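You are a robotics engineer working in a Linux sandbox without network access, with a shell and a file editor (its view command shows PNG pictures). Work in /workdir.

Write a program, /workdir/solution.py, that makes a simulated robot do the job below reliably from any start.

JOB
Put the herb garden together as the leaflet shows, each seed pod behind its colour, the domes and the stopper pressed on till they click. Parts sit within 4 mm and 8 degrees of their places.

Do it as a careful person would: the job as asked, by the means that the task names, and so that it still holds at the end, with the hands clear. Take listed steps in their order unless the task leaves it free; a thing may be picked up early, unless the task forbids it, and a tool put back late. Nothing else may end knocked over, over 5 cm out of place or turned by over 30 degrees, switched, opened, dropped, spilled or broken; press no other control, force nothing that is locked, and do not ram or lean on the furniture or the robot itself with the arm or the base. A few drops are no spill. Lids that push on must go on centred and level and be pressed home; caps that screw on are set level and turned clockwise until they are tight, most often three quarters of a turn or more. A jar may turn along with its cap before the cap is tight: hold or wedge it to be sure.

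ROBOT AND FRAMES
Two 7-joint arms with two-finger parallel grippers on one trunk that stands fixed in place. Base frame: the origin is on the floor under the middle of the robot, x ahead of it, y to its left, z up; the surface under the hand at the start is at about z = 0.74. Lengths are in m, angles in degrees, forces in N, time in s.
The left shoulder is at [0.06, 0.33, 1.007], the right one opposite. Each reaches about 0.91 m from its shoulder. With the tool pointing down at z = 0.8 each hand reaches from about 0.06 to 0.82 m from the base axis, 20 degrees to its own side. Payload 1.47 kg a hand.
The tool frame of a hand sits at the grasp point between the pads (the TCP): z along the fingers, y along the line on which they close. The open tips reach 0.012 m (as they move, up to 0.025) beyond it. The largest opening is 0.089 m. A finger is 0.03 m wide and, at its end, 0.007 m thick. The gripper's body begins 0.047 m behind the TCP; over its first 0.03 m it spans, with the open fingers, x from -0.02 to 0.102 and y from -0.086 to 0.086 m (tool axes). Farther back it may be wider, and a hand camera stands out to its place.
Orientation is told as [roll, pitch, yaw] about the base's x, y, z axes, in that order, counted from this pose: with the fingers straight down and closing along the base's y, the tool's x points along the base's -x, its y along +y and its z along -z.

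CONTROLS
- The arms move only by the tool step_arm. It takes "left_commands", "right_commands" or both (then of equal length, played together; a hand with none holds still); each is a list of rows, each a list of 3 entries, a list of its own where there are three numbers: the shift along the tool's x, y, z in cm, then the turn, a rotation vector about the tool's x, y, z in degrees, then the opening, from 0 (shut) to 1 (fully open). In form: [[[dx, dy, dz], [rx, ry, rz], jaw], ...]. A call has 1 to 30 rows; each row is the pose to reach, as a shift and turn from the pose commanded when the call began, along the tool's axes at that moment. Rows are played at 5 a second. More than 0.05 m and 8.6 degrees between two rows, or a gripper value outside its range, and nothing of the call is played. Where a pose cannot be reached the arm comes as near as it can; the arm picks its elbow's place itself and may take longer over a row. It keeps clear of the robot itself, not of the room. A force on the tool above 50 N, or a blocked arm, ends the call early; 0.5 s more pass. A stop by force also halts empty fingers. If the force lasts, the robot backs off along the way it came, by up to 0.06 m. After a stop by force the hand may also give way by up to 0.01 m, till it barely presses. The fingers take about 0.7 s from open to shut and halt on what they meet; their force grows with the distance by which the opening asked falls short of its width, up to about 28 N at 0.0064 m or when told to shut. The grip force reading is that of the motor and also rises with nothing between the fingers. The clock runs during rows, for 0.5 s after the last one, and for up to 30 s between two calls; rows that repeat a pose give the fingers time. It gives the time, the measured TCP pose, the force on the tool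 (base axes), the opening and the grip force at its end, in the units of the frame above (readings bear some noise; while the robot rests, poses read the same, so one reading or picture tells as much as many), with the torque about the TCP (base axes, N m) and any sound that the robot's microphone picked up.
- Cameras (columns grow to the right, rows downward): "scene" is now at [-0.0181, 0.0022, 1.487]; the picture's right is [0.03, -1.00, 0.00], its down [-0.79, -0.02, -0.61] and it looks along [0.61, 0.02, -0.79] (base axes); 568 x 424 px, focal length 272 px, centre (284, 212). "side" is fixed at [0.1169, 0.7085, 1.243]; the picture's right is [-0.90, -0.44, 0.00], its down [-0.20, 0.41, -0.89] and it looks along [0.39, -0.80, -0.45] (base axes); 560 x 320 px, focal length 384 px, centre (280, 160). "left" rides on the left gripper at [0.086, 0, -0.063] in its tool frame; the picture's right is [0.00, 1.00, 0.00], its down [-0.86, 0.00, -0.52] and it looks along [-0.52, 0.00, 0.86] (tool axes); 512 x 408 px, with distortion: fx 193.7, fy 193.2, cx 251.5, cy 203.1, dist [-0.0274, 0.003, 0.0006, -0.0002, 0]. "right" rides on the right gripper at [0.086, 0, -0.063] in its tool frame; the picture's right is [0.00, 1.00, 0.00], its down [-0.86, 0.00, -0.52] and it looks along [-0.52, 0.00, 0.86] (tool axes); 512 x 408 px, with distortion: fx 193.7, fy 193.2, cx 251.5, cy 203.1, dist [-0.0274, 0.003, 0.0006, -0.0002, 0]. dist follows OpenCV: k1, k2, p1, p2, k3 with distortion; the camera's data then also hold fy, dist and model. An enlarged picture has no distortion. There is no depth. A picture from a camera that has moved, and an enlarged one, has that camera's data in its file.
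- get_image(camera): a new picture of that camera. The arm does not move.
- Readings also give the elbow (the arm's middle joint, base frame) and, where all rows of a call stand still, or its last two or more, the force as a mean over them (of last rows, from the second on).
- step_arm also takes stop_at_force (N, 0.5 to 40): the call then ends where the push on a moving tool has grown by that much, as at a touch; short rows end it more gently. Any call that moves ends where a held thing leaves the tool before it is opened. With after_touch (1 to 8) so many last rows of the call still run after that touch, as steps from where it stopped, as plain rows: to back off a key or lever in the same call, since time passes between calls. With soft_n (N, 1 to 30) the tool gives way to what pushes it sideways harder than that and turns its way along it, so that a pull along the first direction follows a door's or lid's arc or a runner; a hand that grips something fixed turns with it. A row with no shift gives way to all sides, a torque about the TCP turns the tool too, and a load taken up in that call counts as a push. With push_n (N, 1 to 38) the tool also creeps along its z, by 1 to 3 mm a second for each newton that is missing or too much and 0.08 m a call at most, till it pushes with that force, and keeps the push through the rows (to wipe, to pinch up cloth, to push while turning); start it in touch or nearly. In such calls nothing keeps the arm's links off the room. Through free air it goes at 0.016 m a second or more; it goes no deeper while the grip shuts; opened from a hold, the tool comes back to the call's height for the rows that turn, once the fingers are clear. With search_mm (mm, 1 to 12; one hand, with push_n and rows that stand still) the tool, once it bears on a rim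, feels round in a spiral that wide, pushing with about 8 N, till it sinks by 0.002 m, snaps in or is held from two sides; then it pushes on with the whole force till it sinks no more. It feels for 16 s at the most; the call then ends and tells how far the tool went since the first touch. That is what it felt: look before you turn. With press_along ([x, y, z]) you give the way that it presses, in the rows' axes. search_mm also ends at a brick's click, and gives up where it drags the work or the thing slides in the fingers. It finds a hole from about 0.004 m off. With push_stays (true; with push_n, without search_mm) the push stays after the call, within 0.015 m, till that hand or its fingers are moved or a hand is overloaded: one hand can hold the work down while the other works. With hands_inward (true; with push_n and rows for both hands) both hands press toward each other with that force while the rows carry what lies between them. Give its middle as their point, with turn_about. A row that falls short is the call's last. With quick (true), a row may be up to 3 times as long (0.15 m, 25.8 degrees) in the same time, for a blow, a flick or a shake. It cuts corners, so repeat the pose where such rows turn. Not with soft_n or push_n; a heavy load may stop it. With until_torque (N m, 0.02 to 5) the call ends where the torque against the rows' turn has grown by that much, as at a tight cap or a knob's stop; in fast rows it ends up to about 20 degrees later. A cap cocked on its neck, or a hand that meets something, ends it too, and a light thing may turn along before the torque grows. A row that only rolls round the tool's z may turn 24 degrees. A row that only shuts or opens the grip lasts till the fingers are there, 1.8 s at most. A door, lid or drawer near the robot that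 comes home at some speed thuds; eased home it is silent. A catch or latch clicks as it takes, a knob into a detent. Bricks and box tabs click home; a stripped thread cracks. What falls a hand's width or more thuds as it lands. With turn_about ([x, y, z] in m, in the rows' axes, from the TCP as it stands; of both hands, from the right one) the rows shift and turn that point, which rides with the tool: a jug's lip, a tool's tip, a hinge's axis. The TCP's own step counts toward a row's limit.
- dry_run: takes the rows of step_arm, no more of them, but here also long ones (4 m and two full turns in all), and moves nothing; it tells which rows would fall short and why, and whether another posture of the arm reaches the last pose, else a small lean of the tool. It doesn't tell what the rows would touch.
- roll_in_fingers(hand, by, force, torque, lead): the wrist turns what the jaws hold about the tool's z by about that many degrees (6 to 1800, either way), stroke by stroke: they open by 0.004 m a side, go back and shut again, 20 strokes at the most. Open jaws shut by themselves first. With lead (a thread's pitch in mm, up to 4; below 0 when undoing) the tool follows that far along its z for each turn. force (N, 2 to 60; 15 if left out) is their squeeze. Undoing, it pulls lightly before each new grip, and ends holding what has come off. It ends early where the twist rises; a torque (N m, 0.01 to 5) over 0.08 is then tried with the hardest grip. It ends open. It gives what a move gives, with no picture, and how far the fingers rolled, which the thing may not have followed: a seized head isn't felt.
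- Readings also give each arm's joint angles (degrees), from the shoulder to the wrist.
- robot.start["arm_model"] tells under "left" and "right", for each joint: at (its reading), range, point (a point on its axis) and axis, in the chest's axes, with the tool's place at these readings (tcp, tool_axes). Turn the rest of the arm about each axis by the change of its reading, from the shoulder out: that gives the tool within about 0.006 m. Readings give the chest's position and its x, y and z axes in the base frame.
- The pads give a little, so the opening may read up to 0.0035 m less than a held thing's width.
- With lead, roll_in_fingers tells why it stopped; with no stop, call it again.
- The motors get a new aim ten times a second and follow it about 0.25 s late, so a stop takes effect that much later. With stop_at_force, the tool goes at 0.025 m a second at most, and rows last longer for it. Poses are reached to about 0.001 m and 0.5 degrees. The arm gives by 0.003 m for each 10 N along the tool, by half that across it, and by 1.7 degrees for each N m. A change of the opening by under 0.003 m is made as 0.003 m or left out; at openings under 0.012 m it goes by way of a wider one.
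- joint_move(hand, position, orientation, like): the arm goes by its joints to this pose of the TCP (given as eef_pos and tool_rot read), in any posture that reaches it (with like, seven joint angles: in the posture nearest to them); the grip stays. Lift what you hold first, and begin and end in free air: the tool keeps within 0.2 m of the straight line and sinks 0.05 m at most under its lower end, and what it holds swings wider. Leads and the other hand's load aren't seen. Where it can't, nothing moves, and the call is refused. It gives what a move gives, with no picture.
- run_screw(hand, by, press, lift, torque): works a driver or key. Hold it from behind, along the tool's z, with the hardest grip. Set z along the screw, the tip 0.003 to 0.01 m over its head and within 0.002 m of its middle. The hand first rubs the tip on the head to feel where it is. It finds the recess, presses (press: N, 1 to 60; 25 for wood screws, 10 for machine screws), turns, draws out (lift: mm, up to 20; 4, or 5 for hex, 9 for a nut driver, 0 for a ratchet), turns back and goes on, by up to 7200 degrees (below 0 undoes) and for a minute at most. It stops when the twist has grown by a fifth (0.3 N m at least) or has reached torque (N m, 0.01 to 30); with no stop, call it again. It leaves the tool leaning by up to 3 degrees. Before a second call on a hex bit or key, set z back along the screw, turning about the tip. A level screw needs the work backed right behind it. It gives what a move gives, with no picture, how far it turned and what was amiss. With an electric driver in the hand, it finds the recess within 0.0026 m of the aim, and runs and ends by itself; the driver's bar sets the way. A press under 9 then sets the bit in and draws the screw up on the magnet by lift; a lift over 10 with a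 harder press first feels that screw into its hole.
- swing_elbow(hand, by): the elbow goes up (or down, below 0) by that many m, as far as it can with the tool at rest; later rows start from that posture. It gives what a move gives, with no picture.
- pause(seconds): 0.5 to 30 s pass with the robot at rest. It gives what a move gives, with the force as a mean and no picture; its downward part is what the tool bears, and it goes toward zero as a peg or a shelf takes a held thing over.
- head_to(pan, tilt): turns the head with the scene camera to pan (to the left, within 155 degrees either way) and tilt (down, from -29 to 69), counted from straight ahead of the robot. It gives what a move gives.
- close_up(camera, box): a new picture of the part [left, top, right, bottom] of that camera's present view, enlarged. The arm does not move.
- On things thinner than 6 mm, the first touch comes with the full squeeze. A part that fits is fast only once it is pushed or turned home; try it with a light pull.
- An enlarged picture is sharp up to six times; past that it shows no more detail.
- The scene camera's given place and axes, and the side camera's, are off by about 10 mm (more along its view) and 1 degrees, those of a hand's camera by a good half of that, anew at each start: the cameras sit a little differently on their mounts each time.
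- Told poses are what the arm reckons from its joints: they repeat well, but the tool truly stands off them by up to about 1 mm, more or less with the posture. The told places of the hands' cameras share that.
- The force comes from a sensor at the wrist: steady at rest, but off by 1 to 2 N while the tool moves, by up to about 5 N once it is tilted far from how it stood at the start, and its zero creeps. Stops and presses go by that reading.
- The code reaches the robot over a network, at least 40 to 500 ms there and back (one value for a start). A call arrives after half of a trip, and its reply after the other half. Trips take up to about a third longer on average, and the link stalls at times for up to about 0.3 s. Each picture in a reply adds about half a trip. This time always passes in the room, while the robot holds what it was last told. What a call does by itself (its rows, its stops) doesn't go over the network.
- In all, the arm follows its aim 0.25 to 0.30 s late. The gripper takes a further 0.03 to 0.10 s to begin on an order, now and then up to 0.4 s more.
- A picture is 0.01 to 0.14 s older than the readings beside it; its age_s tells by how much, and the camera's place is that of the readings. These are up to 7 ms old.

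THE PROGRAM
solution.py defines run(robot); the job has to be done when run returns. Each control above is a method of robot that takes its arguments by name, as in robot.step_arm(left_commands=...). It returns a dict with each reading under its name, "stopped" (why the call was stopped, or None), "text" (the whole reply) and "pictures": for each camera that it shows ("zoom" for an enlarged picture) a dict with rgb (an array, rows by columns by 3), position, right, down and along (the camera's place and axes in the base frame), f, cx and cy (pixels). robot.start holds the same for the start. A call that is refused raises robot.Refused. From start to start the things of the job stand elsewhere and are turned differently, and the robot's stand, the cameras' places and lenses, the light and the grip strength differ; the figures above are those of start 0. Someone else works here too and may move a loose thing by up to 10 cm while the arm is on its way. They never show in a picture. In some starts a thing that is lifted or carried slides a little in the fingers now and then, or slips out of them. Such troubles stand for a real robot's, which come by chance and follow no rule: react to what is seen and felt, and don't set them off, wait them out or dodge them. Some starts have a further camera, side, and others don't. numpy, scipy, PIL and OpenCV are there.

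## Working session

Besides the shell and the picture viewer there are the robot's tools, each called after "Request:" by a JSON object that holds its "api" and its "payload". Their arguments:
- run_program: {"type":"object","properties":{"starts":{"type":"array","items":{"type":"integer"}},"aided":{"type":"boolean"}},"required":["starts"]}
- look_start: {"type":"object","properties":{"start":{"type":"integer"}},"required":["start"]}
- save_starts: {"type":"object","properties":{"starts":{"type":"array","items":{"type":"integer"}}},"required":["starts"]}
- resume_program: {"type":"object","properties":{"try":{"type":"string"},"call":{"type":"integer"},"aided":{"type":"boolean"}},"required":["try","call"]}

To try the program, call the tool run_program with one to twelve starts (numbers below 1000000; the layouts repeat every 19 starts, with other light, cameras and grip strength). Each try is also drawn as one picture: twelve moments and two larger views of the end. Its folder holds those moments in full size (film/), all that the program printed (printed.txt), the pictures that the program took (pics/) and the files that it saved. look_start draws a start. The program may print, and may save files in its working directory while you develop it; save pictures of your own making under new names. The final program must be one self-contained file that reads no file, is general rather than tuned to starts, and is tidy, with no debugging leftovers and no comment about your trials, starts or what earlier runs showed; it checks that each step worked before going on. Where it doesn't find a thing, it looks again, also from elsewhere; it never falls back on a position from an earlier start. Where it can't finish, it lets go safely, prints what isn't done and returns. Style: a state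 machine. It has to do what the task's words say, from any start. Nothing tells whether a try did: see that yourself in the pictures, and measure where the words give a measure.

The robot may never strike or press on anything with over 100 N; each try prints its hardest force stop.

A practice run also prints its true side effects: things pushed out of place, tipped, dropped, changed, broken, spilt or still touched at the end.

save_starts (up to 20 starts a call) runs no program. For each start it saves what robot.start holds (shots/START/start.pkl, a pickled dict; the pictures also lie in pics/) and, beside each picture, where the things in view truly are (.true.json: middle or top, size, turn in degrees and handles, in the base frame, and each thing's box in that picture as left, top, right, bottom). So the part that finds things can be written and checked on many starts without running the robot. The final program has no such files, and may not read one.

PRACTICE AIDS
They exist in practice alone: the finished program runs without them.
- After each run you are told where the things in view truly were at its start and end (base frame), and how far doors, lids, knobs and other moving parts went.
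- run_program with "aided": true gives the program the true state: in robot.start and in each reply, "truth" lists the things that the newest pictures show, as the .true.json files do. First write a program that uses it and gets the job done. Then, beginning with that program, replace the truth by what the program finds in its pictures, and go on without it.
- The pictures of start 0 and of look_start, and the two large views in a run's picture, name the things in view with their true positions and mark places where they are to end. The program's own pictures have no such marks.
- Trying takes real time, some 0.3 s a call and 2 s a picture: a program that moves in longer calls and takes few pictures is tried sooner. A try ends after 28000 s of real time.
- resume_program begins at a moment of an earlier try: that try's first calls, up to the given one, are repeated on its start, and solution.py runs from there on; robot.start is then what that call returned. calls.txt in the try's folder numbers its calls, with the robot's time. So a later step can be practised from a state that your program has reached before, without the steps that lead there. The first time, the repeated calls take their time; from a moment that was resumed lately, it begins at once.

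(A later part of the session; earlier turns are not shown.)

```bash
cd /workdir/dev; cat p6_machine.py
```

```text
# ----------------------------------------------------------------------------------------------
# The job
# ----------------------------------------------------------------------------------------------


class State(enum.Enum):
    CALIBRATE = enum.auto()
    SURVEY = enum.auto()
    CHOOSE = enum.auto()
    APPROACH = enum.auto()
    GRASP = enum.auto()
    CARRY = enum.auto()
    ALIGN = enum.auto()
    INSERT = enum.auto()
    RELEASE = enum.auto()
    CHECK = enum.auto()
    PRESS = enum.auto()
    PUT_ASIDE = enum.auto()
    RECOVER = enum.auto()
    FINISH = enum.auto()
    DONE = enum.auto()


class Gardener:
    """The state machine.  Each state is the method of its name, and returns the state to follow."""

    HOVER = 0.07
    PEEK = 0.035
    PATIENCE = 16
    STATIONS = [(0.41, 0.4), (0.41, 0.12), (0.55, 0.1), (0.55, 0.45), (0.33, 0.55), (0.33, 0.0)]
    NUDGES = [(0, 0), (0, 0), (0.7, 0), (-0.7, 0), (0, 0.7), (0, -0.7), (1.4, 0), (-1.4, 0)]

    def __init__(self, robot):
        self.robot = robot
        self.hands = [Hand(robot, "left"), Hand(robot, "right")]
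        self.scene = Scene()
        self.hand = self.hands[0]
        self.seat = self.thing = self.grip = None
        self.held = None        # the part's pose in the tool's frame
        self.aim = None         # the tool's pose with the part in its place
        self.detour = None      # where to put the part aside, if it can't go straight to its place
        self.failed = None      # the state of the last setback
        self.setbacks = 0       # in this step of the leaflet
        self.misses = 0         # with this hold of the part
        self.presses = 0        # since the part was let go
        self.picks = []         # the tool poses tried in this step
        self.home = False       # whether the part has clicked or been felt to be home
        self.doubts = []

    def run(self):
        state = State.CALIBRATE
        while state is not State.DONE:
            if self.setbacks >= self.PATIENCE:
                state = State.FINISH
            try:
                state = getattr(self, state.name.lower())()
            except (Setback, self.robot.Refused) as problem:
                print(f"{self.seat.name if self.seat else 'start'}: {problem}")
                self.failed, self.setbacks = state, self.setbacks + 1
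                state = State.DONE if state is State.FINISH else State.RECOVER

    # Getting about and looking

    def travel(self, target, jaw=None):
        """Takes the working hand, with what it holds, over everything to a pose."""
        hand = self.hand
        if hand.held_width:
            start, stops = route(hand, target, self.scene.terrain(self.thing), apply(self.held, self.thing.shape.corners))
        else:
            start, stops = route(hand, target, self.scene.terrain(), np.zeros((0, 3)))
        if start[2, 3] - hand.height > 3 * MM:
            hand.move(start, rest=0)
        for stop in stops:
            hand.swing(*stop)
        hand.move(target, jaw, rest=2)

    def park(self):
        place = pose((0.35, 0.45 * self.hand.sign, TABLE + 0.36), tool_axes(0))
        if length(place[:3, 3] - self.hand.pose[:3, 3]) > 0.02:
            self.travel(place)

    def use(self, hand):
        """Parks the other hand and works on with this one."""
        self.hand = next(other for other in self.hands if other is not hand)
        self.park()
        self.hand = hand

    def overview(self, hand):
        """Pictures of a hand's half of the table from high above; from more places after setbacks."""
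        self.use(hand)
        views = []
        for ahead, aside in self.STATIONS[:2 + 2 * (self.setbacks // 2)]:
            self.travel(pose((ahead, aside * hand.sign, TABLE + 0.36), tool_axes(0, 32)), FULL_OPENING)
            views.append(hand.picture([96, 0, 416, 256]))
        return views

    def locate(self, slack):
        """Measures the loose part, expected within about `slack` mm of where it was, and tells how far off it is."""
        thing, kind, rest = self.thing, self.thing.kind, self.thing.rest
        view = self.hand.look(thing.middle, max(0.06, thing.shape.radius))
        yaw = kind.rests[rest].turns * slack / 2
        level, askew = (slack, slack, kind.ranged, 0, 0, yaw), (slack, slack, 3, 3, 3, yaw)
        guesses = [(thing.pose, level), (thing.pose, askew)]
        if kind.round:
            guesses.append((about(thing.middle, (0, 0, 180) if yaw else (0, 180, 0)) @ thing.pose, level))
        fit = likeliest(*[Fit([view], thing.shape, guess, spread, pose(thing.middle), self.scene.things(thing))
                          for guess, spread in guesses])
        if fit.quality < 0.3:
            self.scene.loose.remove(thing)
            raise Setback("the part is not where it was")
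        before, thing.pose = thing.pose, fit.pose
        if fit.guess is not before:
            raise Setback("the part is the other way round")
        return length(fit.change[:2]) * MM

    def measure_hold(self, view):
        """Measures how the part sits in the fingers, in which it may have slid or turned."""
        hand, thing = self.hand, self.thing
        pads = flat_pose(*apply(hand.pose, (0, 0, tip_reach(hand.opening) - 6 * MM)), bearing(hand.pose[:3, 0]))
        fit = likeliest(*[Fit([view], thing.shape, hand.pose @ self.held, (3 * thing.kind.ranged, 0.7, 3, *turns), pads)
                          for turns in ((0.2, 0.2 * thing.kind.ranged, 0.3), (0.4, 3, 0.4))], doubt=1.1)
        if fit.quality < 0.25:
            raise Setback("the part does not show in the fingers as it should")
        thing.pose, self.held = fit.pose, inverse(hand.pose) @ fit.pose

    def feel_hold(self):
        """Corrects the hold along the line of sight, by the height at which the part has met the rim of its place."""
        hand = self.hand
        foot = hand.pose @ self.held
        sight = (foot - hand.pose @ hand.lens @ hand.mount)[:3, 3]
        error = (self.aim @ self.held - foot)[2, 3] + self.seat.depth
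        if abs(error) < 7 * MM:
            self.held = inverse(hand.pose) @ shifted(foot, sight * error / sight[2])

    def let_go(self):
        hand = self.hand
        hand.held_width = 0.0
        hand.move(jaw=self.grip.opening)
        hand.move(raised(hand.pose, self.HOVER), step=0.025, rest=2)

    # Planning

    def place_costs(self, hand, opening, held, places, terrain, least_room=-0.15):
        """Tool poses that put a held part at each of some places, with their costs and joints."""
        tools = places @ inverse(held)
        costs, joints = tool_costs(hand, tools, opening, terrain, self.seat.depth + self.PEEK, least_room)
        mouths = places[:, None, :3, 3] + (self.seat.depth + 2 * MM) * UP
        eyes = (tools @ hand.lens)[:, None, :3, 3] + self.seat.depth * UP
        sights = mouths + np.linspace(0.3, 0.8, 50)[:, None] * (eyes - mouths)
        return tools, costs + 0.6 * (terrain.headroom(sights) < 0), joints

    def plans(self, thing, grips, places):
        """The ways to take a part to one of some places: their cost, the hand, the grip and the part's pose."""
        terrain, likes = self.scene.terrain(thing), thing.pose @ thing.kind.likes
        for hand, grip in itertools.product(self.hands, grips):
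            tools = likes @ grip.tool
            costs, joints = tool_costs(hand, tools, grip.opening, terrain, self.HOVER)
            if np.isfinite(costs).any():
                _, later, later_joints = self.place_costs(hand, grip.opening, inverse(grip.tool), places, terrain)
                rolls = np.abs(joints[:, 6:] - later_joints[:, 6]) + 0.5 * np.abs(joints[:, 6:] - hand.joints[6])
                costs += (later + rolls / 1200).min(1, initial=np.inf) + grip.cost + 0.1 * (hand is not self.hand)
                for pick in self.picks:
                    alike = length(turn_vector(pick[:3, :3].T @ tools[:, :3, :3])) < 25
                    costs += 0.5 * alike * (length(tools[:, :3, 3] - pick[:3, 3]) < 0.025)
                if np.isfinite(costs).any():
                    yield costs.min(), thing, hand, grip, likes[costs.argmin()]

    def detours(self, thing, places):
        """Plans that turn a fallen part, or else move a part to where it is easier to take; and where they put it."""
        kind, rest = thing.kind, thing.rest
        fallen = kind.round and rest > 0
        grips = kind.turners[rest - 1] if fallen else kind.grips
        for goal in (rest - 1, rest) if fallen else (rest,):
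            spare = [place @ kind.likes for place in self.scene.spare_places(kind, kind.rests[goal], 40)
                     if fallen or any(plan[0] < 2 for plan in self.plans(Thing(kind, place), grips, places))]
            spare = np.reshape(spare, (-1, 4, 4))
            plans = list(self.plans(thing, grips, spare))
            if plans:
                return plans, spare
        return [], None

    def take_aim(self, places):
        """Picks the easiest way to put the held part at one of some places."""
        hand, terrain = self.hand, self.scene.terrain(self.thing)
        tools, costs, joints = self.place_costs(hand, self.grip.opening, self.held, places, terrain, -0.3)
        if not np.isfinite(costs).any():
            raise Setback("the place is out of reach with this hold")
        self.aim = tools[(costs + np.abs(joints[:, 6] - hand.joints[6]) / 1200).argmin()]

    # States

    def calibrate(self):
        """Finds how a camera sits on its hand, by looking at one large part from several sides."""
        hand = next(hand for hand in self.hands if not hand.calibrated)
        hand.mount = np.eye(4)
        views = self.overview(hand)
        hand.wood = wood_tint(views)
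        self.scene.fixtures = map_fixtures(views, [])
        marks = [thing for name in ("deck", "lamp") for thing in detect(views, KINDS[name], [], 1, least=0.25)]
        if not marks:
            raise Setback(f"the {hand.side} camera shows neither the deck nor the lamp")
        mark = min(marks, key=lambda thing: abs(thing.middle[1] - hand.arm.shoulder[1]))
        seen = showing(views, mark.middle, 40)
        for heading, lean in ((-100, 0), (0, 25), (10, 0), (80, 0), (155, -15)):
            axes = tool_axes(bearing(mark.middle - hand.arm.shoulder) + heading + 7 * self.setbacks, lean)
            station = pose(mark.middle - 0.19 * axes[:, 2], axes)
            if hand.arm.inverse([station])[1][0] > -0.2:
                self.travel(station)
                seen.append(hand.look(mark.middle, mark.shape.radius))
        mark.pose[2, 3] = TRAY_FLOOR
        for spread in ((9, 9, 7, 0.7, 0.7, 1.5), (3, 3, 3, 0.3, 0.3, 0.5), (1, 1, 1, 0.2, 0.2, 0.3)):
            fits = [Fit([view], mark.shape, mark.pose, spread, pose(mark.middle)) for view in seen]
            hand.mount, mark.pose, gap = solve_mount(fits)
        if gap > 0.8 or sum(fit.quality > 0.3 for fit in fits) < max(4, len(fits) - self.setbacks):
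            raise Setback(f"the {hand.side} camera's pictures do not agree")
        hand.calibrated, self.setbacks = True, 0
        return State.SURVEY if all(hand.calibrated for hand in self.hands) else State.CALIBRATE

    def survey(self):
        """Looks over the whole table."""
        hands = sorted(self.hands, key=lambda hand: hand is not self.hand)
        self.scene.take_stock([view for hand in hands for view in self.overview(hand)])
        return State.CHOOSE

    def choose(self):
        """Takes the leaflet's next step, and picks the part, the hand and the grip for it."""
        if not self.scene.open_seats():
            return State.FINISH
        self.seat = self.scene.open_seats()[0]
        kind, places = self.seat.kind, self.scene.seat_places(self.seat)
        things = [thing for thing in self.scene.loose if thing.kind is kind]
        if not things:
            raise Setback("the part is not in sight")
        plans = [plan for thing in things for plan in self.plans(thing, kind.grips, places)]
        self.detour = None
        for thing in things:
            if not plans and self.setbacks:
                plans, self.detour = self.detours(thing, places)
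        if not plans:
            self.scene.loose = [thing for thing in self.scene.loose if thing.kind is not kind]
            raise Setback("no hand can take the part to its place")
        _, self.thing, hand, self.grip, self.thing.pose = min(plans, key=lambda plan: plan[0])
        self.picks.append(self.thing.pose @ self.grip.tool)
        self.use(hand)
        return State.APPROACH

    def approach(self):
        """Goes over the part and makes sure of where it is."""
        self.travel(raised(self.thing.pose @ self.grip.tool, self.HOVER), self.grip.opening)
        self.locate(3)
        return State.GRASP

    def grasp(self):
        """Comes down round the part, looks whether it is still there, takes it and lifts it."""
        hand, thing = self.hand, self.thing
        target = thing.pose @ self.grip.tool
        hand.move(raised(target, min(self.HOVER, thing.top - TABLE + 6 * MM)), rest=0)
        if hand.lower(target[2, 3], 4) and hand.height > target[2, 3] + 2.5 * MM:
            raise Setback("the fingers met something on their way down")
        if self.locate(2) > 4 * MM:
            raise Setback("the part is not between the fingers")
        hand.move(jaw=0, rest=2)
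        if abs(hand.opening - self.grip.width) > 3 * MM:
            raise Setback("the fingers did not close on the part")
        self.held = inverse(hand.pose) @ thing.pose
        self.held[1, 3] = inverse(self.grip.tool)[1, 3]
        hand.held_width, self.misses = hand.opening, 0
        hand.move(raised(hand.pose, 0.03), step=0.015, rest=0)
        return State.CARRY if self.detour is None else State.PUT_ASIDE

    def carry(self):
        """Brings the part to where the camera sees both it and its place."""
        self.take_aim(self.scene.seat_places(self.seat))
        peek = raised(self.aim, self.seat.depth + self.PEEK)
        if self.seat.name == "deck":
            peek = shifted(peek, -0.05 * self.scene.built["tank"].pose[:3, 1] - (0.03, 0, 0))
        self.hand.clicked = False
        self.travel(peek)
        return State.ALIGN

    def align(self):
        """Measures the part and its place in the same pictures, and brings it just over the place."""
        hand, seat, thing = self.hand, self.seat, self.thing
        host, views = self.scene.built[seat.host], []
        goal = inverse(host.pose) @ self.aim @ self.held
        leans, turns = 0.7 * (seat.host == "post"), 0.8 * (not host.kind.round)
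        for round_ in range(4):
            mouth = (host.pose @ goal)[:3, 3] + seat.depth * UP
            radius = np.clip(thing.shape.radius, 0.07, 0.13) if round_ == 0 or seat.name == "deck" else 0.04
            views.append(hand.look((mouth + (hand.pose @ self.held)[:3, 3]) / 2, radius))
            self.measure_hold(views[-1])
            site = Fit(views, host.shape, host.pose, (3, 3, 0.7, leans, leans, turns), pose(mouth), self.scene.things(host))
            if site.quality < 0.25:
                raise Setback(f"the {seat.host} is not where it was")
            self.aim = site.pose @ goal @ inverse(self.held)
            if round_ and length((self.aim @ self.held - thing.pose)[:2, 3]) < 0.8 * MM:
                break
            if round_ == 0:
                hand.move(raised(self.aim, seat.depth + self.PEEK / 2), step=0.03, rest=0)
            hand.move(raised(self.aim, seat.depth + 5 * MM), step=0.02, rest=3)
        if seat.name not in ("filter", "lamp"):
            self.scene.move_garden(site.pose @ inverse(host.pose))
        return State.INSERT

    def insert(self):
        """Lowers the part into its place, giving way sideways where it catches, and pushes it home."""
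        hand, seat = self.hand, self.seat
        ahead = unit(self.aim[:3, 0] * (1, 1, 0))
        nudge_ahead, nudge_aside = self.NUDGES[self.misses]
        target = shifted(self.aim, MM * (nudge_ahead * ahead + nudge_aside * np.cross(UP, ahead)))
        hand.move(raised(target, seat.depth + 3 * MM), rest=2)
        idle, bottom, before = hand.force, target[2, 3], np.inf
        while hand.height > bottom + seat.grab + 3.5 * MM:
            if hand.height > before - 1.5 * MM:
                self.feel_hold()
                hand.move(raised(target, seat.depth + 0.01), step=0.01, rest=0)
                raise Setback("the part does not go in")
            if not hand.lower(bottom - 7 * MM):
                raise Setback("the part meets nothing in its place")
            before = hand.height
            if hand.height > bottom + seat.grab + 3.5 * MM or seat.name == "deck":
                hand.press(5, idle, soft_n=1.5)
        if seat.force and not hand.clicked:
            hand.press(seat.force, idle)
        self.aim[:2, 3] = hand.pose[:2, 3]
        return State.RELEASE

    def release(self):
        self.thing.pose = self.aim @ self.held
        self.let_go()
        self.presses, self.home = 0, self.hand.clicked or not self.seat.force
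        return State.CHECK

    def check(self):
        """Makes sure that the part sits in its place; one that sits askew is taken again."""
        thing, seat, scene = self.thing, self.seat, self.scene
        view = self.hand.look(thing.middle, max(0.05, thing.shape.radius))
        turns = 1.0 * (not thing.kind.round)
        fit = likeliest(*[Fit([view], thing.shape, thing.pose, spread, pose(thing.pose[:3, 3]), scene.things(thing))
                          for spread in ((1.5, 1.5, thing.kind.ranged, 1.5, 1.5, turns), (4, 4, 5, 7, 7, 3 * turns))])
        if fit.quality < 0.25:
            scene.loose.remove(thing)
            raise Setback("the part is not in its place")
        drift = (fit.pose - thing.pose)[:3, 3]
        if length(drift) > (8 if self.presses else 4) * MM or angle_between(fit.pose[:3, 2], UP) > seat.slant:
            thing.pose = fit.pose
            raise Setback("the part sits askew")
        if seat.force:
            thing.pose = shifted(thing.pose, drift * (1, 1, 0))
            scene.move_garden(pose((thing.pose - scene.built["tank"].pose @ seat.pose)[:3, 3]))
        if not self.home:
            if self.presses < 3:
                return State.PRESS
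            self.doubts.append(seat.name)
        scene.loose.remove(thing)
        scene.built[seat.name], thing.pose = thing, scene.built["tank"].pose @ seat.pose
        self.setbacks, self.picks = 0, []
        return State.CHOOSE

    def press(self):
        """Presses on the part with the shut finger tips until it clicks, or is felt to be home."""
        hand, axes = self.hand, self.aim[:3, :3]
        top = np.append(self.thing.middle[:2], self.thing.top)
        corner = -0.015 * np.sign(axes[2, 0]) * (abs(axes[2, 0]) > 0.08)
        target = pose(top - axes @ (corner, 0, tip_reach(0)), axes)
        self.presses += 1
        hand.move(raised(target, 0.03), jaw=0)
        hand.move(raised(target, 0.012), rest=2)
        idle = hand.force
        if not hand.lower(target[2, 3] - 5 * MM):
            raise Setback("the finger tips do not meet the part")
        for force in (30, 38):
            if not self.home:
                hand.press(force, idle)
                self.home = hand.clicked if self.seat.clicks else hand.height < target[2, 3] + 1.5 * MM
        hand.move(raised(hand.pose, 0.015), rest=0)
        hand.move(raised(self.aim, self.HOVER), jaw=self.grip.opening, rest=3)
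        return State.CHECK

    def put_aside(self):
        """Puts the held part down on open ground: for a detour, or else where it was found."""
        hand, thing = self.hand, self.thing
        if self.detour is None or self.misses > 1:
            spare = [thing.origin, *self.scene.spare_places(thing.kind, thing.kind.rests[0], 10)]
            self.detour = np.concatenate([place @ thing.kind.likes for place in spare])
        self.take_aim(self.detour)
        self.travel(raised(self.aim, 0.025))
        hand.lower(self.aim[2, 3] - 8 * MM, 2)
        thing.origin = thing.pose = self.aim @ self.held
        self.let_go()
        self.setbacks += 1
        return State.SURVEY

    def recover(self):
        """Gets the hand free after a setback, and decides where to take up the work."""
        hand = self.hand
        if hand.held_width:
            self.misses += 1
            tries = len(self.NUDGES) if self.failed is State.INSERT else 2
            return State.CARRY if self.detour is None and self.misses < tries else State.PUT_ASIDE
        if self.failed in (State.ALIGN, State.INSERT):
            return State.RELEASE
        if self.failed in (State.APPROACH, State.CHECK) and self.thing in self.scene.loose and not hand.stopped:
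            return State.CHOOSE
        if hand.height < TABLE + 0.3 and self.grip:
            self.let_go()
        return State.SURVEY if all(hand.calibrated for hand in self.hands) else State.CALIBRATE

    def finish(self):
        """Tells how far the job got, puts down what is held and takes the hands away."""
        undone = [seat.name for seat in self.scene.open_seats()] + [f"{name} not pressed home" for name in self.doubts]
        print("Not done: " + ", ".join(undone) if undone else "The herb garden is put together.")
        if self.hand.held_width:
            with contextlib.suppress(Setback, self.robot.Refused):
                self.put_aside()
        if self.hand.held_width:
            self.hand.lower(TABLE)
            self.let_go()
        self.park()
        return State.DONE


def run(robot):
    Gardener(robot).run()
```

```bash
cd /workdir/dev; cat p1_geom.py kin.py p2_shape.py p2b_parts.py
```

```text
import contextlib
import enum
import functools
import itertools
import math

import cv2
import numpy as np
from scipy import ndimage, optimize, spatial
from scipy.spatial.transform import Rotation

# ----------------------------------------------------------------------------------------------
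# Geometry.  Poses are 4 x 4 matrices; lengths are in metres and angles in degrees.
# ----------------------------------------------------------------------------------------------

MM = 0.001
UP = np.array([0.0, 0.0, 1.0])


def pose(position=(0, 0, 0), axes=None):
    matrix = np.eye(4)
    matrix[:3, 3] = position
    if axes is not None:
        matrix[:3, :3] = axes
    return matrix


def turn(vector):
    """Rotation matrix of a rotation vector in degrees."""
    return Rotation.from_rotvec(np.asarray(vector, float), degrees=True).as_matrix()


def turn_vector(axes):
    return Rotation.from_matrix(axes).as_rotvec(degrees=True)


def flat_pose(x, y, z, yaw=0.0):
    return pose((x, y, z), turn((0, 0, yaw)))


def about(point, vector):
    """The motion that turns round a point by a rotation vector."""
    return pose(point, turn(vector)) @ pose(-point)


def inverse(matrix):
    axes = matrix[:3, :3].T
    return pose(-axes @ matrix[:3, 3], axes)


def shifted(matrix, offset):
    return pose(matrix[:3, 3] + offset, matrix[:3, :3])


def raised(matrix, height):
    return shifted(matrix, height * UP)


def apply(matrix, points):
    return np.asarray(points) @ matrix[:3, :3].T + matrix[:3, 3]


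def length(vectors):
    return np.linalg.norm(vectors, axis=-1)


def unit(vectors):
    return vectors / (length(vectors)[..., None] + 1e-12)


def wrap(angle):
    return (angle + 180.0) % 360.0 - 180.0


def bearing(vector):
    return math.degrees(math.atan2(vector[1], vector[0]))


def angle_between(a, b):
    return math.degrees(math.acos(np.clip(unit(a) @ unit(b), -1, 1)))


def disc(radius):
    return cv2.getStructuringElement(cv2.MORPH_ELLIPSE, (2 * radius + 1,) * 2)


def tool_axes(heading, lean=0.0):
    """Tool pointing down with its camera toward `heading`, the fingers swung that way by `lean`."""
    return turn((0, 0, heading)) @ turn((0, -lean, 0)) @ np.diag([1.0, -1.0, -1.0])


class Kinematics:
    """Forward and inverse kinematics of one arm, for many poses at once."""

    STRAIGHT_ELBOW = 23.0
    STIFFNESS = np.array([0, 0, 0.02, 0, 0.005, 0, 0.05])
    EASY = np.array([0, 0, 0, 0, 0, 0, 145])

    def __init__(self, model, chest):
        self.zero = np.array(model["at"])
        self.low, self.high = np.array(model["range"]).T
        self.points = apply(chest, model["point"])
        self.axes = unit(np.array(model["axis"]) @ chest[:3, :3].T)
        tool = Rotation.from_matrix(np.array(model["tool_axes"]).T).as_matrix()
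        self.tool = chest @ pose(model["tcp"], tool)
        self.shoulder = self.points[0]

    def forward(self, joints):
        """Tool poses, and the points and axes of the joints, for rows of joint angles."""
        count = len(joints)
        axes, shift = np.tile(np.eye(3), (count, 1, 1)), np.zeros((count, 3))
        points, directions = [], []
        for point, axis, angles in zip(self.points, self.axes, (joints - self.zero).T):
            points.append(axes @ point + shift)
            directions.append(axes @ axis)
            axes = axes @ turn(angles[:, None] * axis)
            shift = points[-1] - axes @ point
        tools = np.tile(np.eye(4), (count, 1, 1))
        tools[:, :3, :3], tools[:, :3, 3] = axes, shift
        return tools @ self.tool, np.stack(points, 1), np.stack(directions, 1)

    def inverse(self, targets, seed=None):
        """Joint angles for tool poses, and how much room (up to 1) each leaves the arm.

        The posture is the nearest to `seed`, or else has the elbow up unless the wrist needs its help.
        """
        targets = np.asarray(targets)
        spin = self.axes[0, 2]
        wrist = targets[:, :3, 3] - 0.25 * targets[:, :3, 2] - self.shoulder
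        swing = np.degrees(np.arctan2(wrist[:, 1], wrist[:, 0]))
        heading = np.degrees(np.arctan2(targets[:, 0, 1], -targets[:, 1, 1]))
        joints = np.tile([0.0, 15.0, 0.0, 95.0, 0.0, 70.0, 0.0], (len(targets), 1))
        joints[:, 0], joints[:, 6] = spin * swing, spin * wrap(swing - heading)
        if seed is not None:
            joints[:] = seed
        for round_ in range(36):
            tools, points, directions = self.forward(joints)
            twist = turn_vector(targets[:, :3, :3] @ tools[:, :3, :3].transpose(0, 2, 1))
            error = np.hstack([targets[:, :3, 3] - tools[:, :3, 3], 0.3 * np.radians(twist)])
            lever = np.cross(directions, tools[:, None, :3, 3] - points)
            jacobian = np.concatenate([lever, 0.3 * directions], 2)
            strain = np.radians(joints - np.clip(joints, -self.EASY, self.EASY))
            pull = self.STIFFNESS * 0.8 ** round_ * (strain != 0) * (seed is None)
            normal = jacobian @ jacobian.transpose(0, 2, 1) + (pull[:, None] + 1e-4) * np.eye(7)
            drive = jacobian @ error[..., None] - (pull * strain)[..., None]
            step = np.degrees(np.linalg.solve(normal, drive)[..., 0])
            joints += step / np.maximum(1, np.abs(step).max(1, keepdims=True) / 20)
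            joints[:, 3] = np.maximum(joints[:, 3], self.STRAIGHT_ELBOW + 5)
        room = np.minimum.reduce([
            (np.minimum(joints - self.low, self.high - joints).min(1) - 6) / 30,
            (joints[:, 3] - self.STRAIGHT_ELBOW - 18) / 35,
            (110 - np.abs(joints[:, 4])) / 70])
        return joints, np.where(length(error) < 0.002, np.minimum(room, 1.0), -1.0)
# ----------------------------------------------------------------------------------------------
# Shapes and views
# ----------------------------------------------------------------------------------------------


class Solid:
    """A profile of (offset, height) points swept round a rectangle; all sizes in millimetres.

    With no rectangle the solid is a turned body.  `marks` tells which of the profile's corners
    show as an edge wherever they are in sight; the others show only as part of the outline.
    """

    def __init__(self, profile, half=(0, 0), at=(0, 0), marks=None, closed=False):
        offset, height = np.array(profile, float).T
        steps = 10 if half == (0, 0) else 4 if offset.max() > 3 else 1
        ring, outward = [], []
        for quarter, sign in enumerate([(1, 1), (-1, 1), (-1, -1), (1, -1)]):
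            for angle in (quarter + np.arange(steps + (half != (0, 0))) / steps) * math.pi / 2:
                ring.append(np.multiply(sign, half) + at)
                outward.append((math.cos(angle), math.sin(angle)))
        plan = np.array(ring) + offset[:, None, None] * np.array(outward)
        self.grid = MM * np.dstack([plan, np.repeat(height[:, None], len(ring), 1)])
        self.marks = range(len(profile)) if marks is None else marks
        self.closed = closed


class Shape:
    """The faces and edges of a set of solids, and of lines printed on or cut into them."""

    def __init__(self, solids, lines=(), clear=False):
        self.clear = clear
        triangles, edges = [], []
        for solid in solids:
            grid = solid.grid
            if solid.closed:
                rings = np.concatenate([grid, grid[:1]])
            else:
                ends = grid[[0, -1]].mean(1, keepdims=True).repeat(grid.shape[1], 1)
                rings = np.concatenate([ends[:1], grid, ends[1:]])
            a, d = rings[:-1], rings[1:]
            b, c = np.roll(a, -1, 1), np.roll(d, -1, 1)
            normal = unit(np.cross(c - a, d - b))
            triangles += [np.stack(corners, 2).reshape(-1, 3, 3) for corners in ((a, b, c), (a, c, d))]
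            for index, ring in enumerate(grid):
                below = index - 1 if solid.closed else index
                marked = np.full((len(ring), 1), index in solid.marks)
                edges.append(np.hstack([ring, np.roll(ring, -1, 0), normal[below], normal[below + 1], marked]))
            sides = slice(None) if solid.closed else slice(1, -1)
            upright = [a[sides], d[sides], normal[sides], np.roll(normal[sides], 1, 1)]
            edges.append(np.dstack(upright + [np.zeros(a[sides].shape[:2])]).reshape(-1, 13))
        for line in lines:
            up = np.tile(UP, (len(line), 1))
            edges.append(np.hstack([line, np.roll(line, -1, 0), up, up, np.ones((len(line), 1))]))
        self.triangles = np.concatenate(triangles)
        first, second = (self.triangles[:, k] - self.triangles[:, 0] for k in (1, 2))
        self.triangles = self.triangles[length(np.cross(first, second)) > 1e-10]
        self.edges = np.concatenate(edges)
        self.corners = np.unique(self.triangles.reshape(-1, 3).round(5), axis=0)
        self.middle = (self.corners.min(0) + self.corners.max(0)) / 2
        self.radius = length(self.corners - self.middle).max()

    def outline(self, eye, spacing):
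        """Points and tangents along the edges that face an eye, in the shape's own frame."""
        start, end, one, other = (self.edges[:, k:k + 3] for k in (0, 3, 6, 9))
        facing = [((eye - start) * normal).sum(1) > 0 for normal in (one, other)]
        marked = (self.edges[:, 12] > 0) & (facing[0] | facing[1] | self.clear)
        shown = marked | (facing[0] != facing[1])
        start, span = start[shown], (end - start)[shown]
        total = np.concatenate([[0], np.cumsum(length(span))])
        at = np.arange(spacing / 2, total[-1], spacing)
        index = np.searchsorted(total, at) - 1
        tangents = unit(span[index])
        return start[index] + tangents * (at - total[index])[:, None], tangents


def hidden(points, triangles, slack=0.7 * MM):
    """Which points lie behind any of the triangles, all given in a camera's frame."""
    a, b, c = triangles[:, 0], triangles[:, 1], triangles[:, 2]
    normal = np.cross(b - a, c - a)
    front = (normal * a).sum(1) < 0
    a, b, c, normal = a[front], b[front], c[front], normal[front]
    inside = np.ones((len(points), len(a)), bool)
    for first, second in ((a, b), (b, c), (c, a)):
        inside &= points @ np.cross(first, second).T < 0
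    share = (normal * a).sum(1) / np.minimum(points @ normal.T, -1e-18)
    return (inside & ((1 - share) * length(points)[:, None] > slack)).any(1)


def circle(x, y, z, radius):
    angles = np.linspace(0, 2 * math.pi, 40, endpoint=False)
    return MM * np.stack([x + radius * np.cos(angles), y + radius * np.sin(angles), z + 0 * angles], 1)


def rectangle(x, y, z, half_x, half_y):
    return MM * np.array([(x + a * half_x, y + b * half_y, z) for a, b in ((1, 1), (-1, 1), (-1, -1), (1, -1))])


def block(x, y, z, size_x, size_y, size_z, bevel=0.6, marks=(1,)):
    """A box standing at height z, with slightly rounded upright edges."""
    return Solid([(bevel, z), (bevel, z + size_z)], (size_x / 2 - bevel, size_y / 2 - bevel), (x, y), marks)


# ----------------------------------------------------------------------------------------------
# The kit and the gripper (millimetres).  A part's origin is the middle of its foot as it stands
# in the finished garden, with x along the tank and y toward the tank's socket.
# ----------------------------------------------------------------------------------------------

FULL_OPENING = 0.0889


def tip_reach(opening):
    """How far the finger tips stand beyond the TCP; the fingers swing on links as they close."""
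    aside = 0.0355 - (FULL_OPENING - opening) / 2
    return 0.0129 - 0.042 + math.sqrt(0.055 ** 2 - aside ** 2)


def finger_boxes(opening):
    """The two fingers as boxes (x, y, z, sizes) in the tool's frame."""
    tip, half = tip_reach(opening) / MM, opening / MM / 2
    pieces = [(0, 37, 0, 7, 30), (20, 40, 0, 12, 22), (36, 52, 0, 22, 28), (48, 90, 3, 41, 34)]
    return [(0, side * (half + (inner + outer) / 2), tip - top, wide, outer - inner, top - low)
            for side in (1, -1) for low, top, inner, outer, wide in pieces]


@functools.lru_cache(maxsize=64)
def finger_shape(opening):
    """The fingers as they hide things from the hand's camera, a little oversize."""
    return Shape([block(x, y, z - 1, a + 2, b + 1.5, c + 2) for x, y, z, a, b, c in finger_boxes(opening)])


def rounded_block(x, y, size_x, size_y, size_z, bevel=1.5, corner=1.5, z=0):
    profile = [(corner - bevel, 0), (corner, bevel), (corner, size_z - bevel),
               (corner - 0.3 * bevel, size_z - 0.3 * bevel), (corner - bevel, size_z)]
    return Solid([(r, z + h) for r, h in profile], (size_x / 2 - corner, size_y / 2 - corner), (x, y), ())


RING, SOCKET, FILLER = (-37.5, 22.5), (0, 73), (112, 31)
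HOLES = [(-75, -10), (0, -10), (75, -10)]
LABELS = [(x, -46) for x, _ in HOLES]
HERBS = ("basil", "chive", "thyme")
DECK_TOP = 13

TANK = Shape(
    [Solid([(11, 0), (12, 1), (12, 68.8), (11.6, 69.6), (10.8, 70), (9.9, 69.6), (9.5, 68.8), (9.5, 3)],
           (123, 47), marks=()),
     Solid([(20, 3), (20, 15), (17.6, 15), (17.6, 3)], at=RING, marks=(1, 2), closed=True),
     rounded_block(*SOCKET, 36.5, 28, 70, 2, 2)],
    [rectangle(*SOCKET, 70, 12.3, 8.3)])
DECK = Shape(
    [Solid([(8.5, 0), (8.5, 9)], (123, 47), marks=()),
     Solid([(11.7, 9), (11.7, DECK_TOP)], (123, 47.2), marks=()),
     rounded_block(0, 35, 70, 12, 19.5, z=DECK_TOP - 1.5)],
    [circle(*hole, DECK_TOP, 17.55) for hole in HOLES] + [circle(*FILLER, DECK_TOP, 9.3)]
    + [rectangle(*label, DECK_TOP, 27.1, 8.8) for label in LABELS])
FILTER = Shape([Solid([(15.1, 0), (16.1, 2), (16.1, 50.5), (14.6, 52)], marks=(2, 3))])
BASKET = Shape([Solid([(14.2, 0), (17.2, 33), (22.5, 33), (22.5, 36), (19.2, 36), (19.2, 44), (16.2, 44),
                       (16.2, 33), (12, 2)], marks=(3, 4, 5, 6))])
POD = Shape([Solid([(11.3, 0), (14.1, 22), (14.1, 55.5), (13.6, 56)], marks=(1, 3))], [circle(0, 0, 56, 5)])
DOME = Shape([Solid([(20.4, 0), (22.2, 0), (21.5, 30.1), (15, 32.3), (7.5, 33.6), (0.5, 34)], marks=(0, 1, 2))],
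             [circle(0, 0, 29, 19.75)], clear=True)
STOPPER = Shape([Solid([(8.5, 0), (9, 8), (12.5, 8), (12.5, 20.1), (11, 21.6)], marks=(2, 3, 4))])
POST = Shape([block(0, 0, 0, 23.4, 16, 190, 0.8, (0, 1))])
LAMP = Shape([rounded_block(0, 0, 36, 27.4, 34), rounded_block(0, -32, 28, 42, 13),
              rounded_block(0, -77.5, 200, 53.5, 13.8, 2, 5.4)])
```

```bash
cd /workdir/dev; cat p2c_kinds.py p3_vision.py
```

```text
TABLE = 0.74
TRAY_FLOOR = TABLE + 4 * MM
LOOSE_HEIGHT = 0.075


def lattice(low, high, spacing):
    """Points all over the faces of a box."""
    lines = [np.linspace(a, b, 2 + int((b - a) / spacing)) for a, b in zip(low, high)]
    points = np.stack(np.meshgrid(*lines), -1).reshape(-1, 3)
    return points[((points == low) | (points == high)).any(1)]


class Rest:
    """One way for a shape to rest on a level surface, with points on it and points just beside it."""

    def __init__(self, shape, tilt, turns):
        corners = shape.corners @ turn(tilt).T
        low, high = corners.min(0), corners.max(0)
        self.pose = pose(-np.append((low + high)[:2] / 2, low[2]), turn(tilt))
        self.height, self.radius = high[2] - low[2], length((high - low)[:2]) / 2
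        self.turns = turns
        random = np.random.default_rng(0)
        triangles = apply(self.pose, shape.triangles)
        area = length(np.cross(triangles[:, 1] - triangles[:, 0], triangles[:, 2] - triangles[:, 0]))
        chosen = triangles[random.choice(len(area), 48, p=area / area.sum())]
        self.inside = (chosen * random.dirichlet((1, 1, 1), 48)[..., None]).sum(1)
        plan = np.zeros((400, 400), np.uint8)
        for triangle in triangles:
            cv2.fillConvexPoly(plan, (triangle[:, :2] / MM + 200).round().astype(np.int32), 1)
        gap = ndimage.distance_transform_edt(plan == 0)
        ring = cv2.findContours(np.uint8(gap < 4 + 40 * self.radius), cv2.RETR_EXTERNAL, cv2.CHAIN_APPROX_NONE)[0][0]
        ring = MM * (ring[np.linspace(0, len(ring), 24, endpoint=False).astype(int), 0] - 200)
        self.beside = np.array([np.insert(ring, 2, z, 1) for z in (0, self.height)])


class Grip:
    """A way to hold a part: the point `pad` mm along the edge of the finger tips lies at `point` of the part."""

    def __init__(self, width, axes, pad, point, cost=0.0, spare=16):
        self.width, self.opening, self.cost = width * MM, (width + spare) * MM, cost
        self.tool = pose(np.multiply(point, MM) - axes @ (pad * MM, 0, tip_reach(self.width)), axes)


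def top_grips(width, lowest, steepest, heading=0, at=(0, 0), cost=0.0):
    """Grips from above, upright or leaning, in which the fingers reach down to `lowest` on the part."""
    return [Grip(width, tool_axes(heading, lean), -8 * np.sign(lean),
                 (*at, lowest + 7 * math.sin(math.radians(abs(lean)))), cost + (lean / 32) ** 2)
            for lean in range(-steepest, steepest + 1, 10)]


def turning_grips(shape, width, reach, from_top=False):
    """Grips down to `reach` from one end of a round part, that serve while it lies or stands on that end."""
    radius, grips = shape.corners[:, 0].max() / MM - 3.5, []
    for lean in (-90, -70, -50, -35, -30, -25, 0, 55, 60, 65, 90):
        corner = (np.sign(lean) * radius, 0, reach + min(24, radius * math.tan(math.radians(abs(lean)))))
        grips.append(Grip(width, tool_axes(0, lean), 15 * np.sign(lean), corner, spare=14))
        if from_top:
            grips[-1].tool = about(shape.middle, (0, 180, 0)) @ grips[-1].tool
    return grips


class Kind:
    """A kind of part.

    `colour` and `tolerance` are tints (see `tint`) counted from the table's wood, `tilts` are the
    rotation vectors that lead to the ways it may rest, the likeliest first, and `likes` are the
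    motions that leave it looking the same.  `turners` holds, for each rest after the first, the
    grips that turn it from there to the rest before.
    """

    def __init__(self, name, shape, colour, tolerance, grips=(), tilts=((0, 0, 0),), likes=(np.eye(4),), turners=()):
        self.name, self.shape, self.grips, self.likes, self.turners = name, shape, grips, np.array(likes), turners
        self.round = likes is SPINS
        self.ranged = shape is not POST     # whether one picture tells how far away it is
        self.colour, self.tolerance = np.array(colour), np.array(tolerance)
        self.rests = [Rest(shape, tilt, not self.round or tilt[1] % 180 != 0) for tilt in tilts]


def round_kind(name, shape, grips, foot, head, colour, tolerance=(0.3, 0.3, 1.0), lying=90):
    """A kind of turned part; `foot` and `head` give the width and reach of its turning grips at either end."""
    turners = [turning_grips(shape, *foot), turning_grips(shape, *head, from_top=True)]
    return Kind(name, shape, colour, tolerance, grips, [(0, 0, 0), (0, lying, 0), (0, 180, 0)], SPINS, turners)


SPINS = [flat_pose(0, 0, 0, yaw) for yaw in range(0, 360, 15)]
POST_LIKES = [about(POST.middle, vector) for vector in 180 * np.eye(4, 3)]
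WHITE = (-0.22, 0.34, 0.3), (0.13, 0.13, 0.8)
POD_GRIPS = top_grips(28, 44, 30), (28, 26), (28, 15)
POST_GRIPS = [Grip(width, tool_axes(heading, lean), -15, (*corner, 128), abs(lean + 45) / 50, 8)
              for width, heading, corner in ((24, 90, (0, -3.5)), (16, 0, (-7.5, 0))) for lean in range(-60, -20, 5)]
KINDS = {kind.name: kind for kind in [
    Kind("tank", TANK, *WHITE),
    Kind("deck", DECK, (-0.27, 0.27, 0.3), (0.1, 0.1, 0.6),
         top_grips(12.5, 16, 30, 0, (0, 35)) + top_grips(12.5, 16, 30, 180, (0, 35))),
    Kind("lamp", LAMP, *WHITE, top_grips(36, 12, 30, 90) + top_grips(27.4, 16, 30, 0) + top_grips(27.4, 16, 30, 180)),
    Kind("post", POST, *WHITE, POST_GRIPS, [(90, 0, 0), (0, 90, 0)], POST_LIKES),
    round_kind("filter", FILTER, top_grips(32, 34, 30), (32, 16), (32, 16), (-0.72, 0.83, -0.7)),
    round_kind("basket", BASKET, top_grips(38.4, 37.5, 20), (45, 26), (45, 5), (-0.1, 0.3, -2.0), (0.3, 0.3, 0.8), 76),
    round_kind("basil", POD, *POD_GRIPS, (-0.75, -0.3, -0.8)),
    round_kind("chive", POD, *POD_GRIPS, (0.2, 1.0, -0.7)),
    round_kind("thyme", POD, *POD_GRIPS, (0.5, -0.35, -0.7), (0.2, 0.3, 1.2)),
    round_kind("stopper", STOPPER, top_grips(25, 11, 30), (25, 13.5), (17.5, 14.5), (-0.68, 0.82, -0.45)),
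    round_kind("dome", DOME, top_grips(44, 12, 30), (44, 9), (44, 12), (-0.11, 0.25, -0.3), (0.13, 0.13, 0.5))]}


class Thing:
    """A part of the kit: where it was found, and where it was last seen."""

    def __init__(self, kind, place):
        self.kind, self.shape, self.origin, self.pose = kind, kind.shape, place, place

    @property
    def middle(self):
        return apply(self.pose, self.shape.middle)

    @property
    def rest(self):
        """Which of its kind's ways to rest it is nearest to."""
        ups = (self.pose @ self.kind.likes)[:, 2, :3]
        return int(np.argmax([(ups @ rest.pose[2, :3]).max() for rest in self.kind.rests]))

    @property
    def top(self):
        return apply(self.pose, self.shape.corners)[:, 2].max()


class Seat:
    """A part's place (mm, in the tank's frame) and how it goes in.

    The part meets the earlier part `host` when it is `depth` above its place.  A push fit takes hold
    `grab` above it, needs `force` from there, and may click.  In its place it tilts by `slant` at most.
    """

    def __init__(self, name, kind, place, host, depth, grab=0, force=0, clicks=False, slant=5):
        self.name, self.kind, self.pose, self.host = name, KINDS[kind], pose(np.multiply(place, MM)), host
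        self.depth, self.grab, self.force, self.clicks, self.slant = depth * MM, grab * MM, force, clicks, slant


def leaflet(herbs):
    """The leaflet's steps, for a deck whose labels show the herbs in this order."""
    holes = list(zip(herbs, HOLES))
    return [
        Seat("filter", "filter", (*RING, 7), "tank", 8, grab=6.5, force=18),
        Seat("deck", "deck", (0, 0, 61.8), "tank", 8, slant=0.8),
        *[Seat(f"{herb} basket", "basket", (*hole, 42), "deck", 33) for herb, hole in holes],
        *[Seat(f"{herb} pod", herb, (*hole, 46), f"{herb} basket", 40) for herb, hole in holes],
        *[Seat(f"{herb} dome", "dome", (*hole, 77.5), f"{herb} basket", 8.5, grab=1, force=21, clicks=True)
          for herb, hole in holes],
        Seat("stopper", "stopper", (*FILLER, 66), "deck", 8.8, grab=1, force=21, clicks=True),
        Seat("post", "post", (*SOCKET, 30), "tank", 40),
        Seat("lamp", "lamp", (*SOCKET, 193), "post", 27)]


# ----------------------------------------------------------------------------------------------
# Fitting shapes to pictures
# ----------------------------------------------------------------------------------------------


def camera_pose(picture):
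    axes = np.array([picture["right"], picture["down"], picture["along"]]).T
    return pose(picture["position"], Rotation.from_matrix(axes).as_matrix())


class View:
    """An enlarged picture of a hand's camera, with the hand as it stood."""

    DIRECTIONS = 8

    def __init__(self, picture, hand):
        self.told = camera_pose(picture)
        self.focal, self.centre = picture["f"], np.array([picture["cx"], picture["cy"]])
        self.hand, self.tool, self.opening = hand, hand.pose, hand.opening
        self.image = cv2.GaussianBlur(picture["rgb"].astype(np.float32), (0, 0), 1.0)
        self.size = np.array(self.image.shape[1::-1])
        self.noise = max(0.3, float(np.percentile(length(self.slope(0)), 35)))
        self.edge_maps = {}

    @property
    def camera(self):
        return self.told @ self.hand.mount

    def pixels(self, points):
        """Where points given in the camera's frame show in the picture."""
        return self.centre + self.focal * points[..., :2] / np.maximum(points[..., 2:], 0.01)

    def project(self, points):
        return self.pixels(apply(inverse(self.camera), points))

    def contains(self, pixels, margin=4):
        return ((pixels >= margin) & (pixels < self.size - 1 - margin)).all(-1)

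    def cast(self, pixels, height):
        """Where the rays through pixels meet the level plane at a height."""
        rays = np.insert((np.asarray(pixels) - self.centre) / self.focal, 2, 1.0, axis=-1) @ self.camera[:3, :3].T
        return self.camera[:3, 3] + rays * ((height - self.camera[2, 3]) / np.minimum(rays[..., 2:], -0.05))

    def scale(self, point):
        """Pixels to the metre at a point."""
        return self.focal / max(0.05, apply(inverse(self.camera), point)[2])

    def slope(self, angle):
        """How fast the colours change along a direction (radians) in the picture."""
        kernel = np.outer((1, 2, 1), (-1, 0, 1)) / 8
        return cv2.filter2D(self.image, -1, math.cos(angle) * kernel + math.sin(angle) * kernel.T)

    def edge_map(self, radius):
        """For each direction, how clear (0 to 255) an edge across it lies within so many pixels."""
        if radius not in self.edge_maps:
            if radius == 0:
                across = [length(self.slope(k * math.pi / self.DIRECTIONS)) for k in range(self.DIRECTIONS)]
                maps = []
                for k, layer in enumerate(across):
                    clean = np.maximum(layer - across[k - self.DIRECTIONS // 2] - self.noise, 0)
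                    ridge = layer / (cv2.dilate(layer, np.ones((3, 3))) + 1e-6)
                    maps.append(255 * clean / (clean + 3 * self.noise) * ridge ** 4)
            else:
                maps = [cv2.GaussianBlur(cv2.dilate(layer, disc(radius)), (0, 0), 0.6 * radius)
                        for layer in self.edge_map(0)]
            self.edge_maps[radius] = np.array(maps, np.uint8)
        return self.edge_maps[radius]

    def edge_points(self, shape, placed, others=(), count=300):
        """A placed shape's edge points that are in sight, with their pixels and the edges' normals."""
        to_camera = inverse(self.camera)
        local = to_camera @ placed
        eye = inverse(local)[:3, 3]
        points, tangents = shape.outline(eye, 5 / self.scale(apply(placed, shape.middle)))
        seen = apply(local, points)
        index = np.flatnonzero(self.contains(self.pixels(seen)) & (seen[:, 2] > 0.03))
        index = index[np.unique(np.linspace(0, len(index) - 1, min(len(index), 2 * count)).astype(int))]
        screens = [(shape, placed), (finger_shape(self.opening), self.tool)]
        for other, place in screens + [(thing.shape, thing.pose) for thing in others]:
            if not other.clear and len(index):
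                index = index[~hidden(seen[index], apply(to_camera @ place, other.triangles))]
        index = index[::max(1, round(len(index) / count))]
        pixels = self.pixels(seen[index])
        along = unit(self.pixels(apply(local, points[index] + 1e-4 * tangents[index])) - pixels)
        return points[index], pixels, along[:, ::-1] * (-1, 1)

    def nearest_edges(self, pixels, normals, reach):
        """The picture's edges within reach along the normals: their pixels and how clear they are."""
        steps = np.arange(-reach - 1.5, reach + 1.6, 0.5)
        profile = 0
        for aside in (-2, 0, 2):
            spots = (pixels + aside * normals[:, ::-1] * (-1, 1))[:, None] + steps[:, None] * normals[:, None]
            profile += cv2.remap(self.image, spots.astype(np.float32), None, cv2.INTER_LINEAR,
                                 borderMode=cv2.BORDER_REPLICATE) / 3
        slope = length(profile[:, 4:] - profile[:, :-4]) / 2
        before, here, after = slope[:, :-2], slope[:, 1:-1], slope[:, 2:]
        strength = np.maximum(here - self.noise, 0)
        strength = strength / (strength + 2 * self.noise) * ((here >= before) & (here > after))
        offset = steps[3:-3] + 0.25 * (before - after) / np.minimum(before - 2 * here + after, -1e-6)
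        best = np.arange(len(pixels)), (strength * np.exp(-(steps[3:-3] / reach) ** 2)).argmax(1)
        return pixels + np.clip(offset[best], -reach, reach)[:, None] * normals, strength[best]


def nudge(frame, changes):
    """Motions of the base frame for changes (mm and degrees, last axis) counted in `frame`."""
    motion = np.tile(np.eye(4), changes.shape[:-1] + (1, 1))
    motion[..., :3, :3], motion[..., :3, 3] = turn(changes[..., 3:]), MM * changes[..., :3]
    return frame @ motion @ inverse(frame)


class Fit:
    """A shape fitted to views, starting from a guess.

    `spread` holds the guess's likely errors along and about the axes of `frame` (mm, degrees;
    0 where it is known).  `others` are things that may stand in the way.
    """

    def __init__(self, views, shape, guess, spread, frame=None, others=()):
        self.views, self.shape, self.guess, self.others = views, shape, guess, others
        self.spread = np.array(spread, float)
        self.frame = guess if frame is None else frame
        self.change = np.zeros(6)
        self.quality, self.count, self.matches = 0.0, 0, []
        self.search()
        for reach in (0.7 * MM, 0.45 * MM, 0.45 * MM):
            self.refine(reach)

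    @property
    def pose(self):
        return nudge(self.frame, self.change) @ self.guess

    def pixels(self, view, points, changes):
        local = inverse(view.camera) @ nudge(self.frame, changes) @ self.guess
        return view.pixels(points @ np.swapaxes(local[..., :3, :3], -1, -2) + local[..., None, :3, 3])

    def search(self):
        """Tries many poses on the edge maps, then ever closer round the best ones."""
        random = np.random.default_rng(0)
        lever = np.array([1.0] * 3 + [math.radians(self.shape.radius / MM) * 0.7] * 3)
        widest = (self.spread * lever).max()
        grain = max(0.4, widest / 5)
        changes = random.normal(size=(int(np.clip(1500 * widest, 1500, 6000)), 6)) * self.spread
        changes[0] = 0
        while True:
            score, total = np.zeros(len(changes)), 0
            for view in self.views:
                points, _, normals = view.edge_points(self.shape, self.pose, self.others, 120)
                radius = grain * MM * view.scale(apply(self.pose, self.shape.middle))
                maps = view.edge_map(2 ** int(np.clip(round(math.log2(radius) - 0.5), 0, 4)))
                direction = np.arctan2(normals[:, 1], normals[:, 0]) * view.DIRECTIONS / math.pi
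                direction = direction.round().astype(int) % view.DIRECTIONS
                for part in np.array_split(np.arange(len(changes)), len(changes) // 750):
                    spots = np.clip(self.pixels(view, points, changes[part]) + 0.5, 0, view.size - 1).astype(int)
                    score[part] += maps[direction, spots[..., 1], spots[..., 0]].sum(1) / 255
                total += len(points)
            score = score / max(total, 1) - 0.004 * ((changes / (self.spread + 1e-9)) ** 2).sum(1)
            best = changes[np.argsort(-score)[:40]]
            self.change = best[0]
            if grain < 0.2:
                return
            steps = random.normal(size=(40, 40, 6)) * np.minimum(0.8 * grain / lever, 0.5 * self.spread)
            steps[0] = 0
            changes = (best + steps).reshape(-1, 6)
            grain *= 0.55

    def refine(self, reach):
        """Pairs the shape's edges with the nearest in the pictures and solves for the pose."""
        self.matches = []
        for view in self.views:
            points, pixels, normals = view.edge_points(self.shape, self.pose, self.others)
            if len(points):
                span = max(1.5, reach * view.scale(apply(self.pose, self.shape.middle)))
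                self.matches.append((view, points, normals, span, *view.nearest_edges(pixels, normals, span)))
        if not self.matches:
            return
        clearness = np.concatenate([match[-1] for match in self.matches])
        for _ in range(4):
            trials = self.change + 0.01 * np.vstack([np.zeros(6), np.diag(self.spread)])
            gaps = np.hstack([((self.pixels(view, points, trials) - found) * normals).sum(-1) / span
                              for view, points, normals, span, found, _ in self.matches])
            slopes = (gaps[1:] - gaps[0]) / 0.01
            weighted = slopes * clearness / (1 + (gaps[0] / 0.35) ** 2) * 1.5
            prior = self.change / (self.spread + 1e-9)
            self.change = self.change - self.spread * np.linalg.solve(
                weighted @ slopes.T + np.eye(6), weighted @ gaps[0] + prior)
        self.count = len(clearness)
        self.quality = float((clearness * np.exp(-(gaps[0] / 0.7) ** 2)).mean())


def likeliest(expected, *others, doubt=1.25):
    """The expected fit, unless another is better by a factor."""
    return max([expected, *others], key=lambda fit: fit.quality * (doubt if fit is expected else 1))
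```

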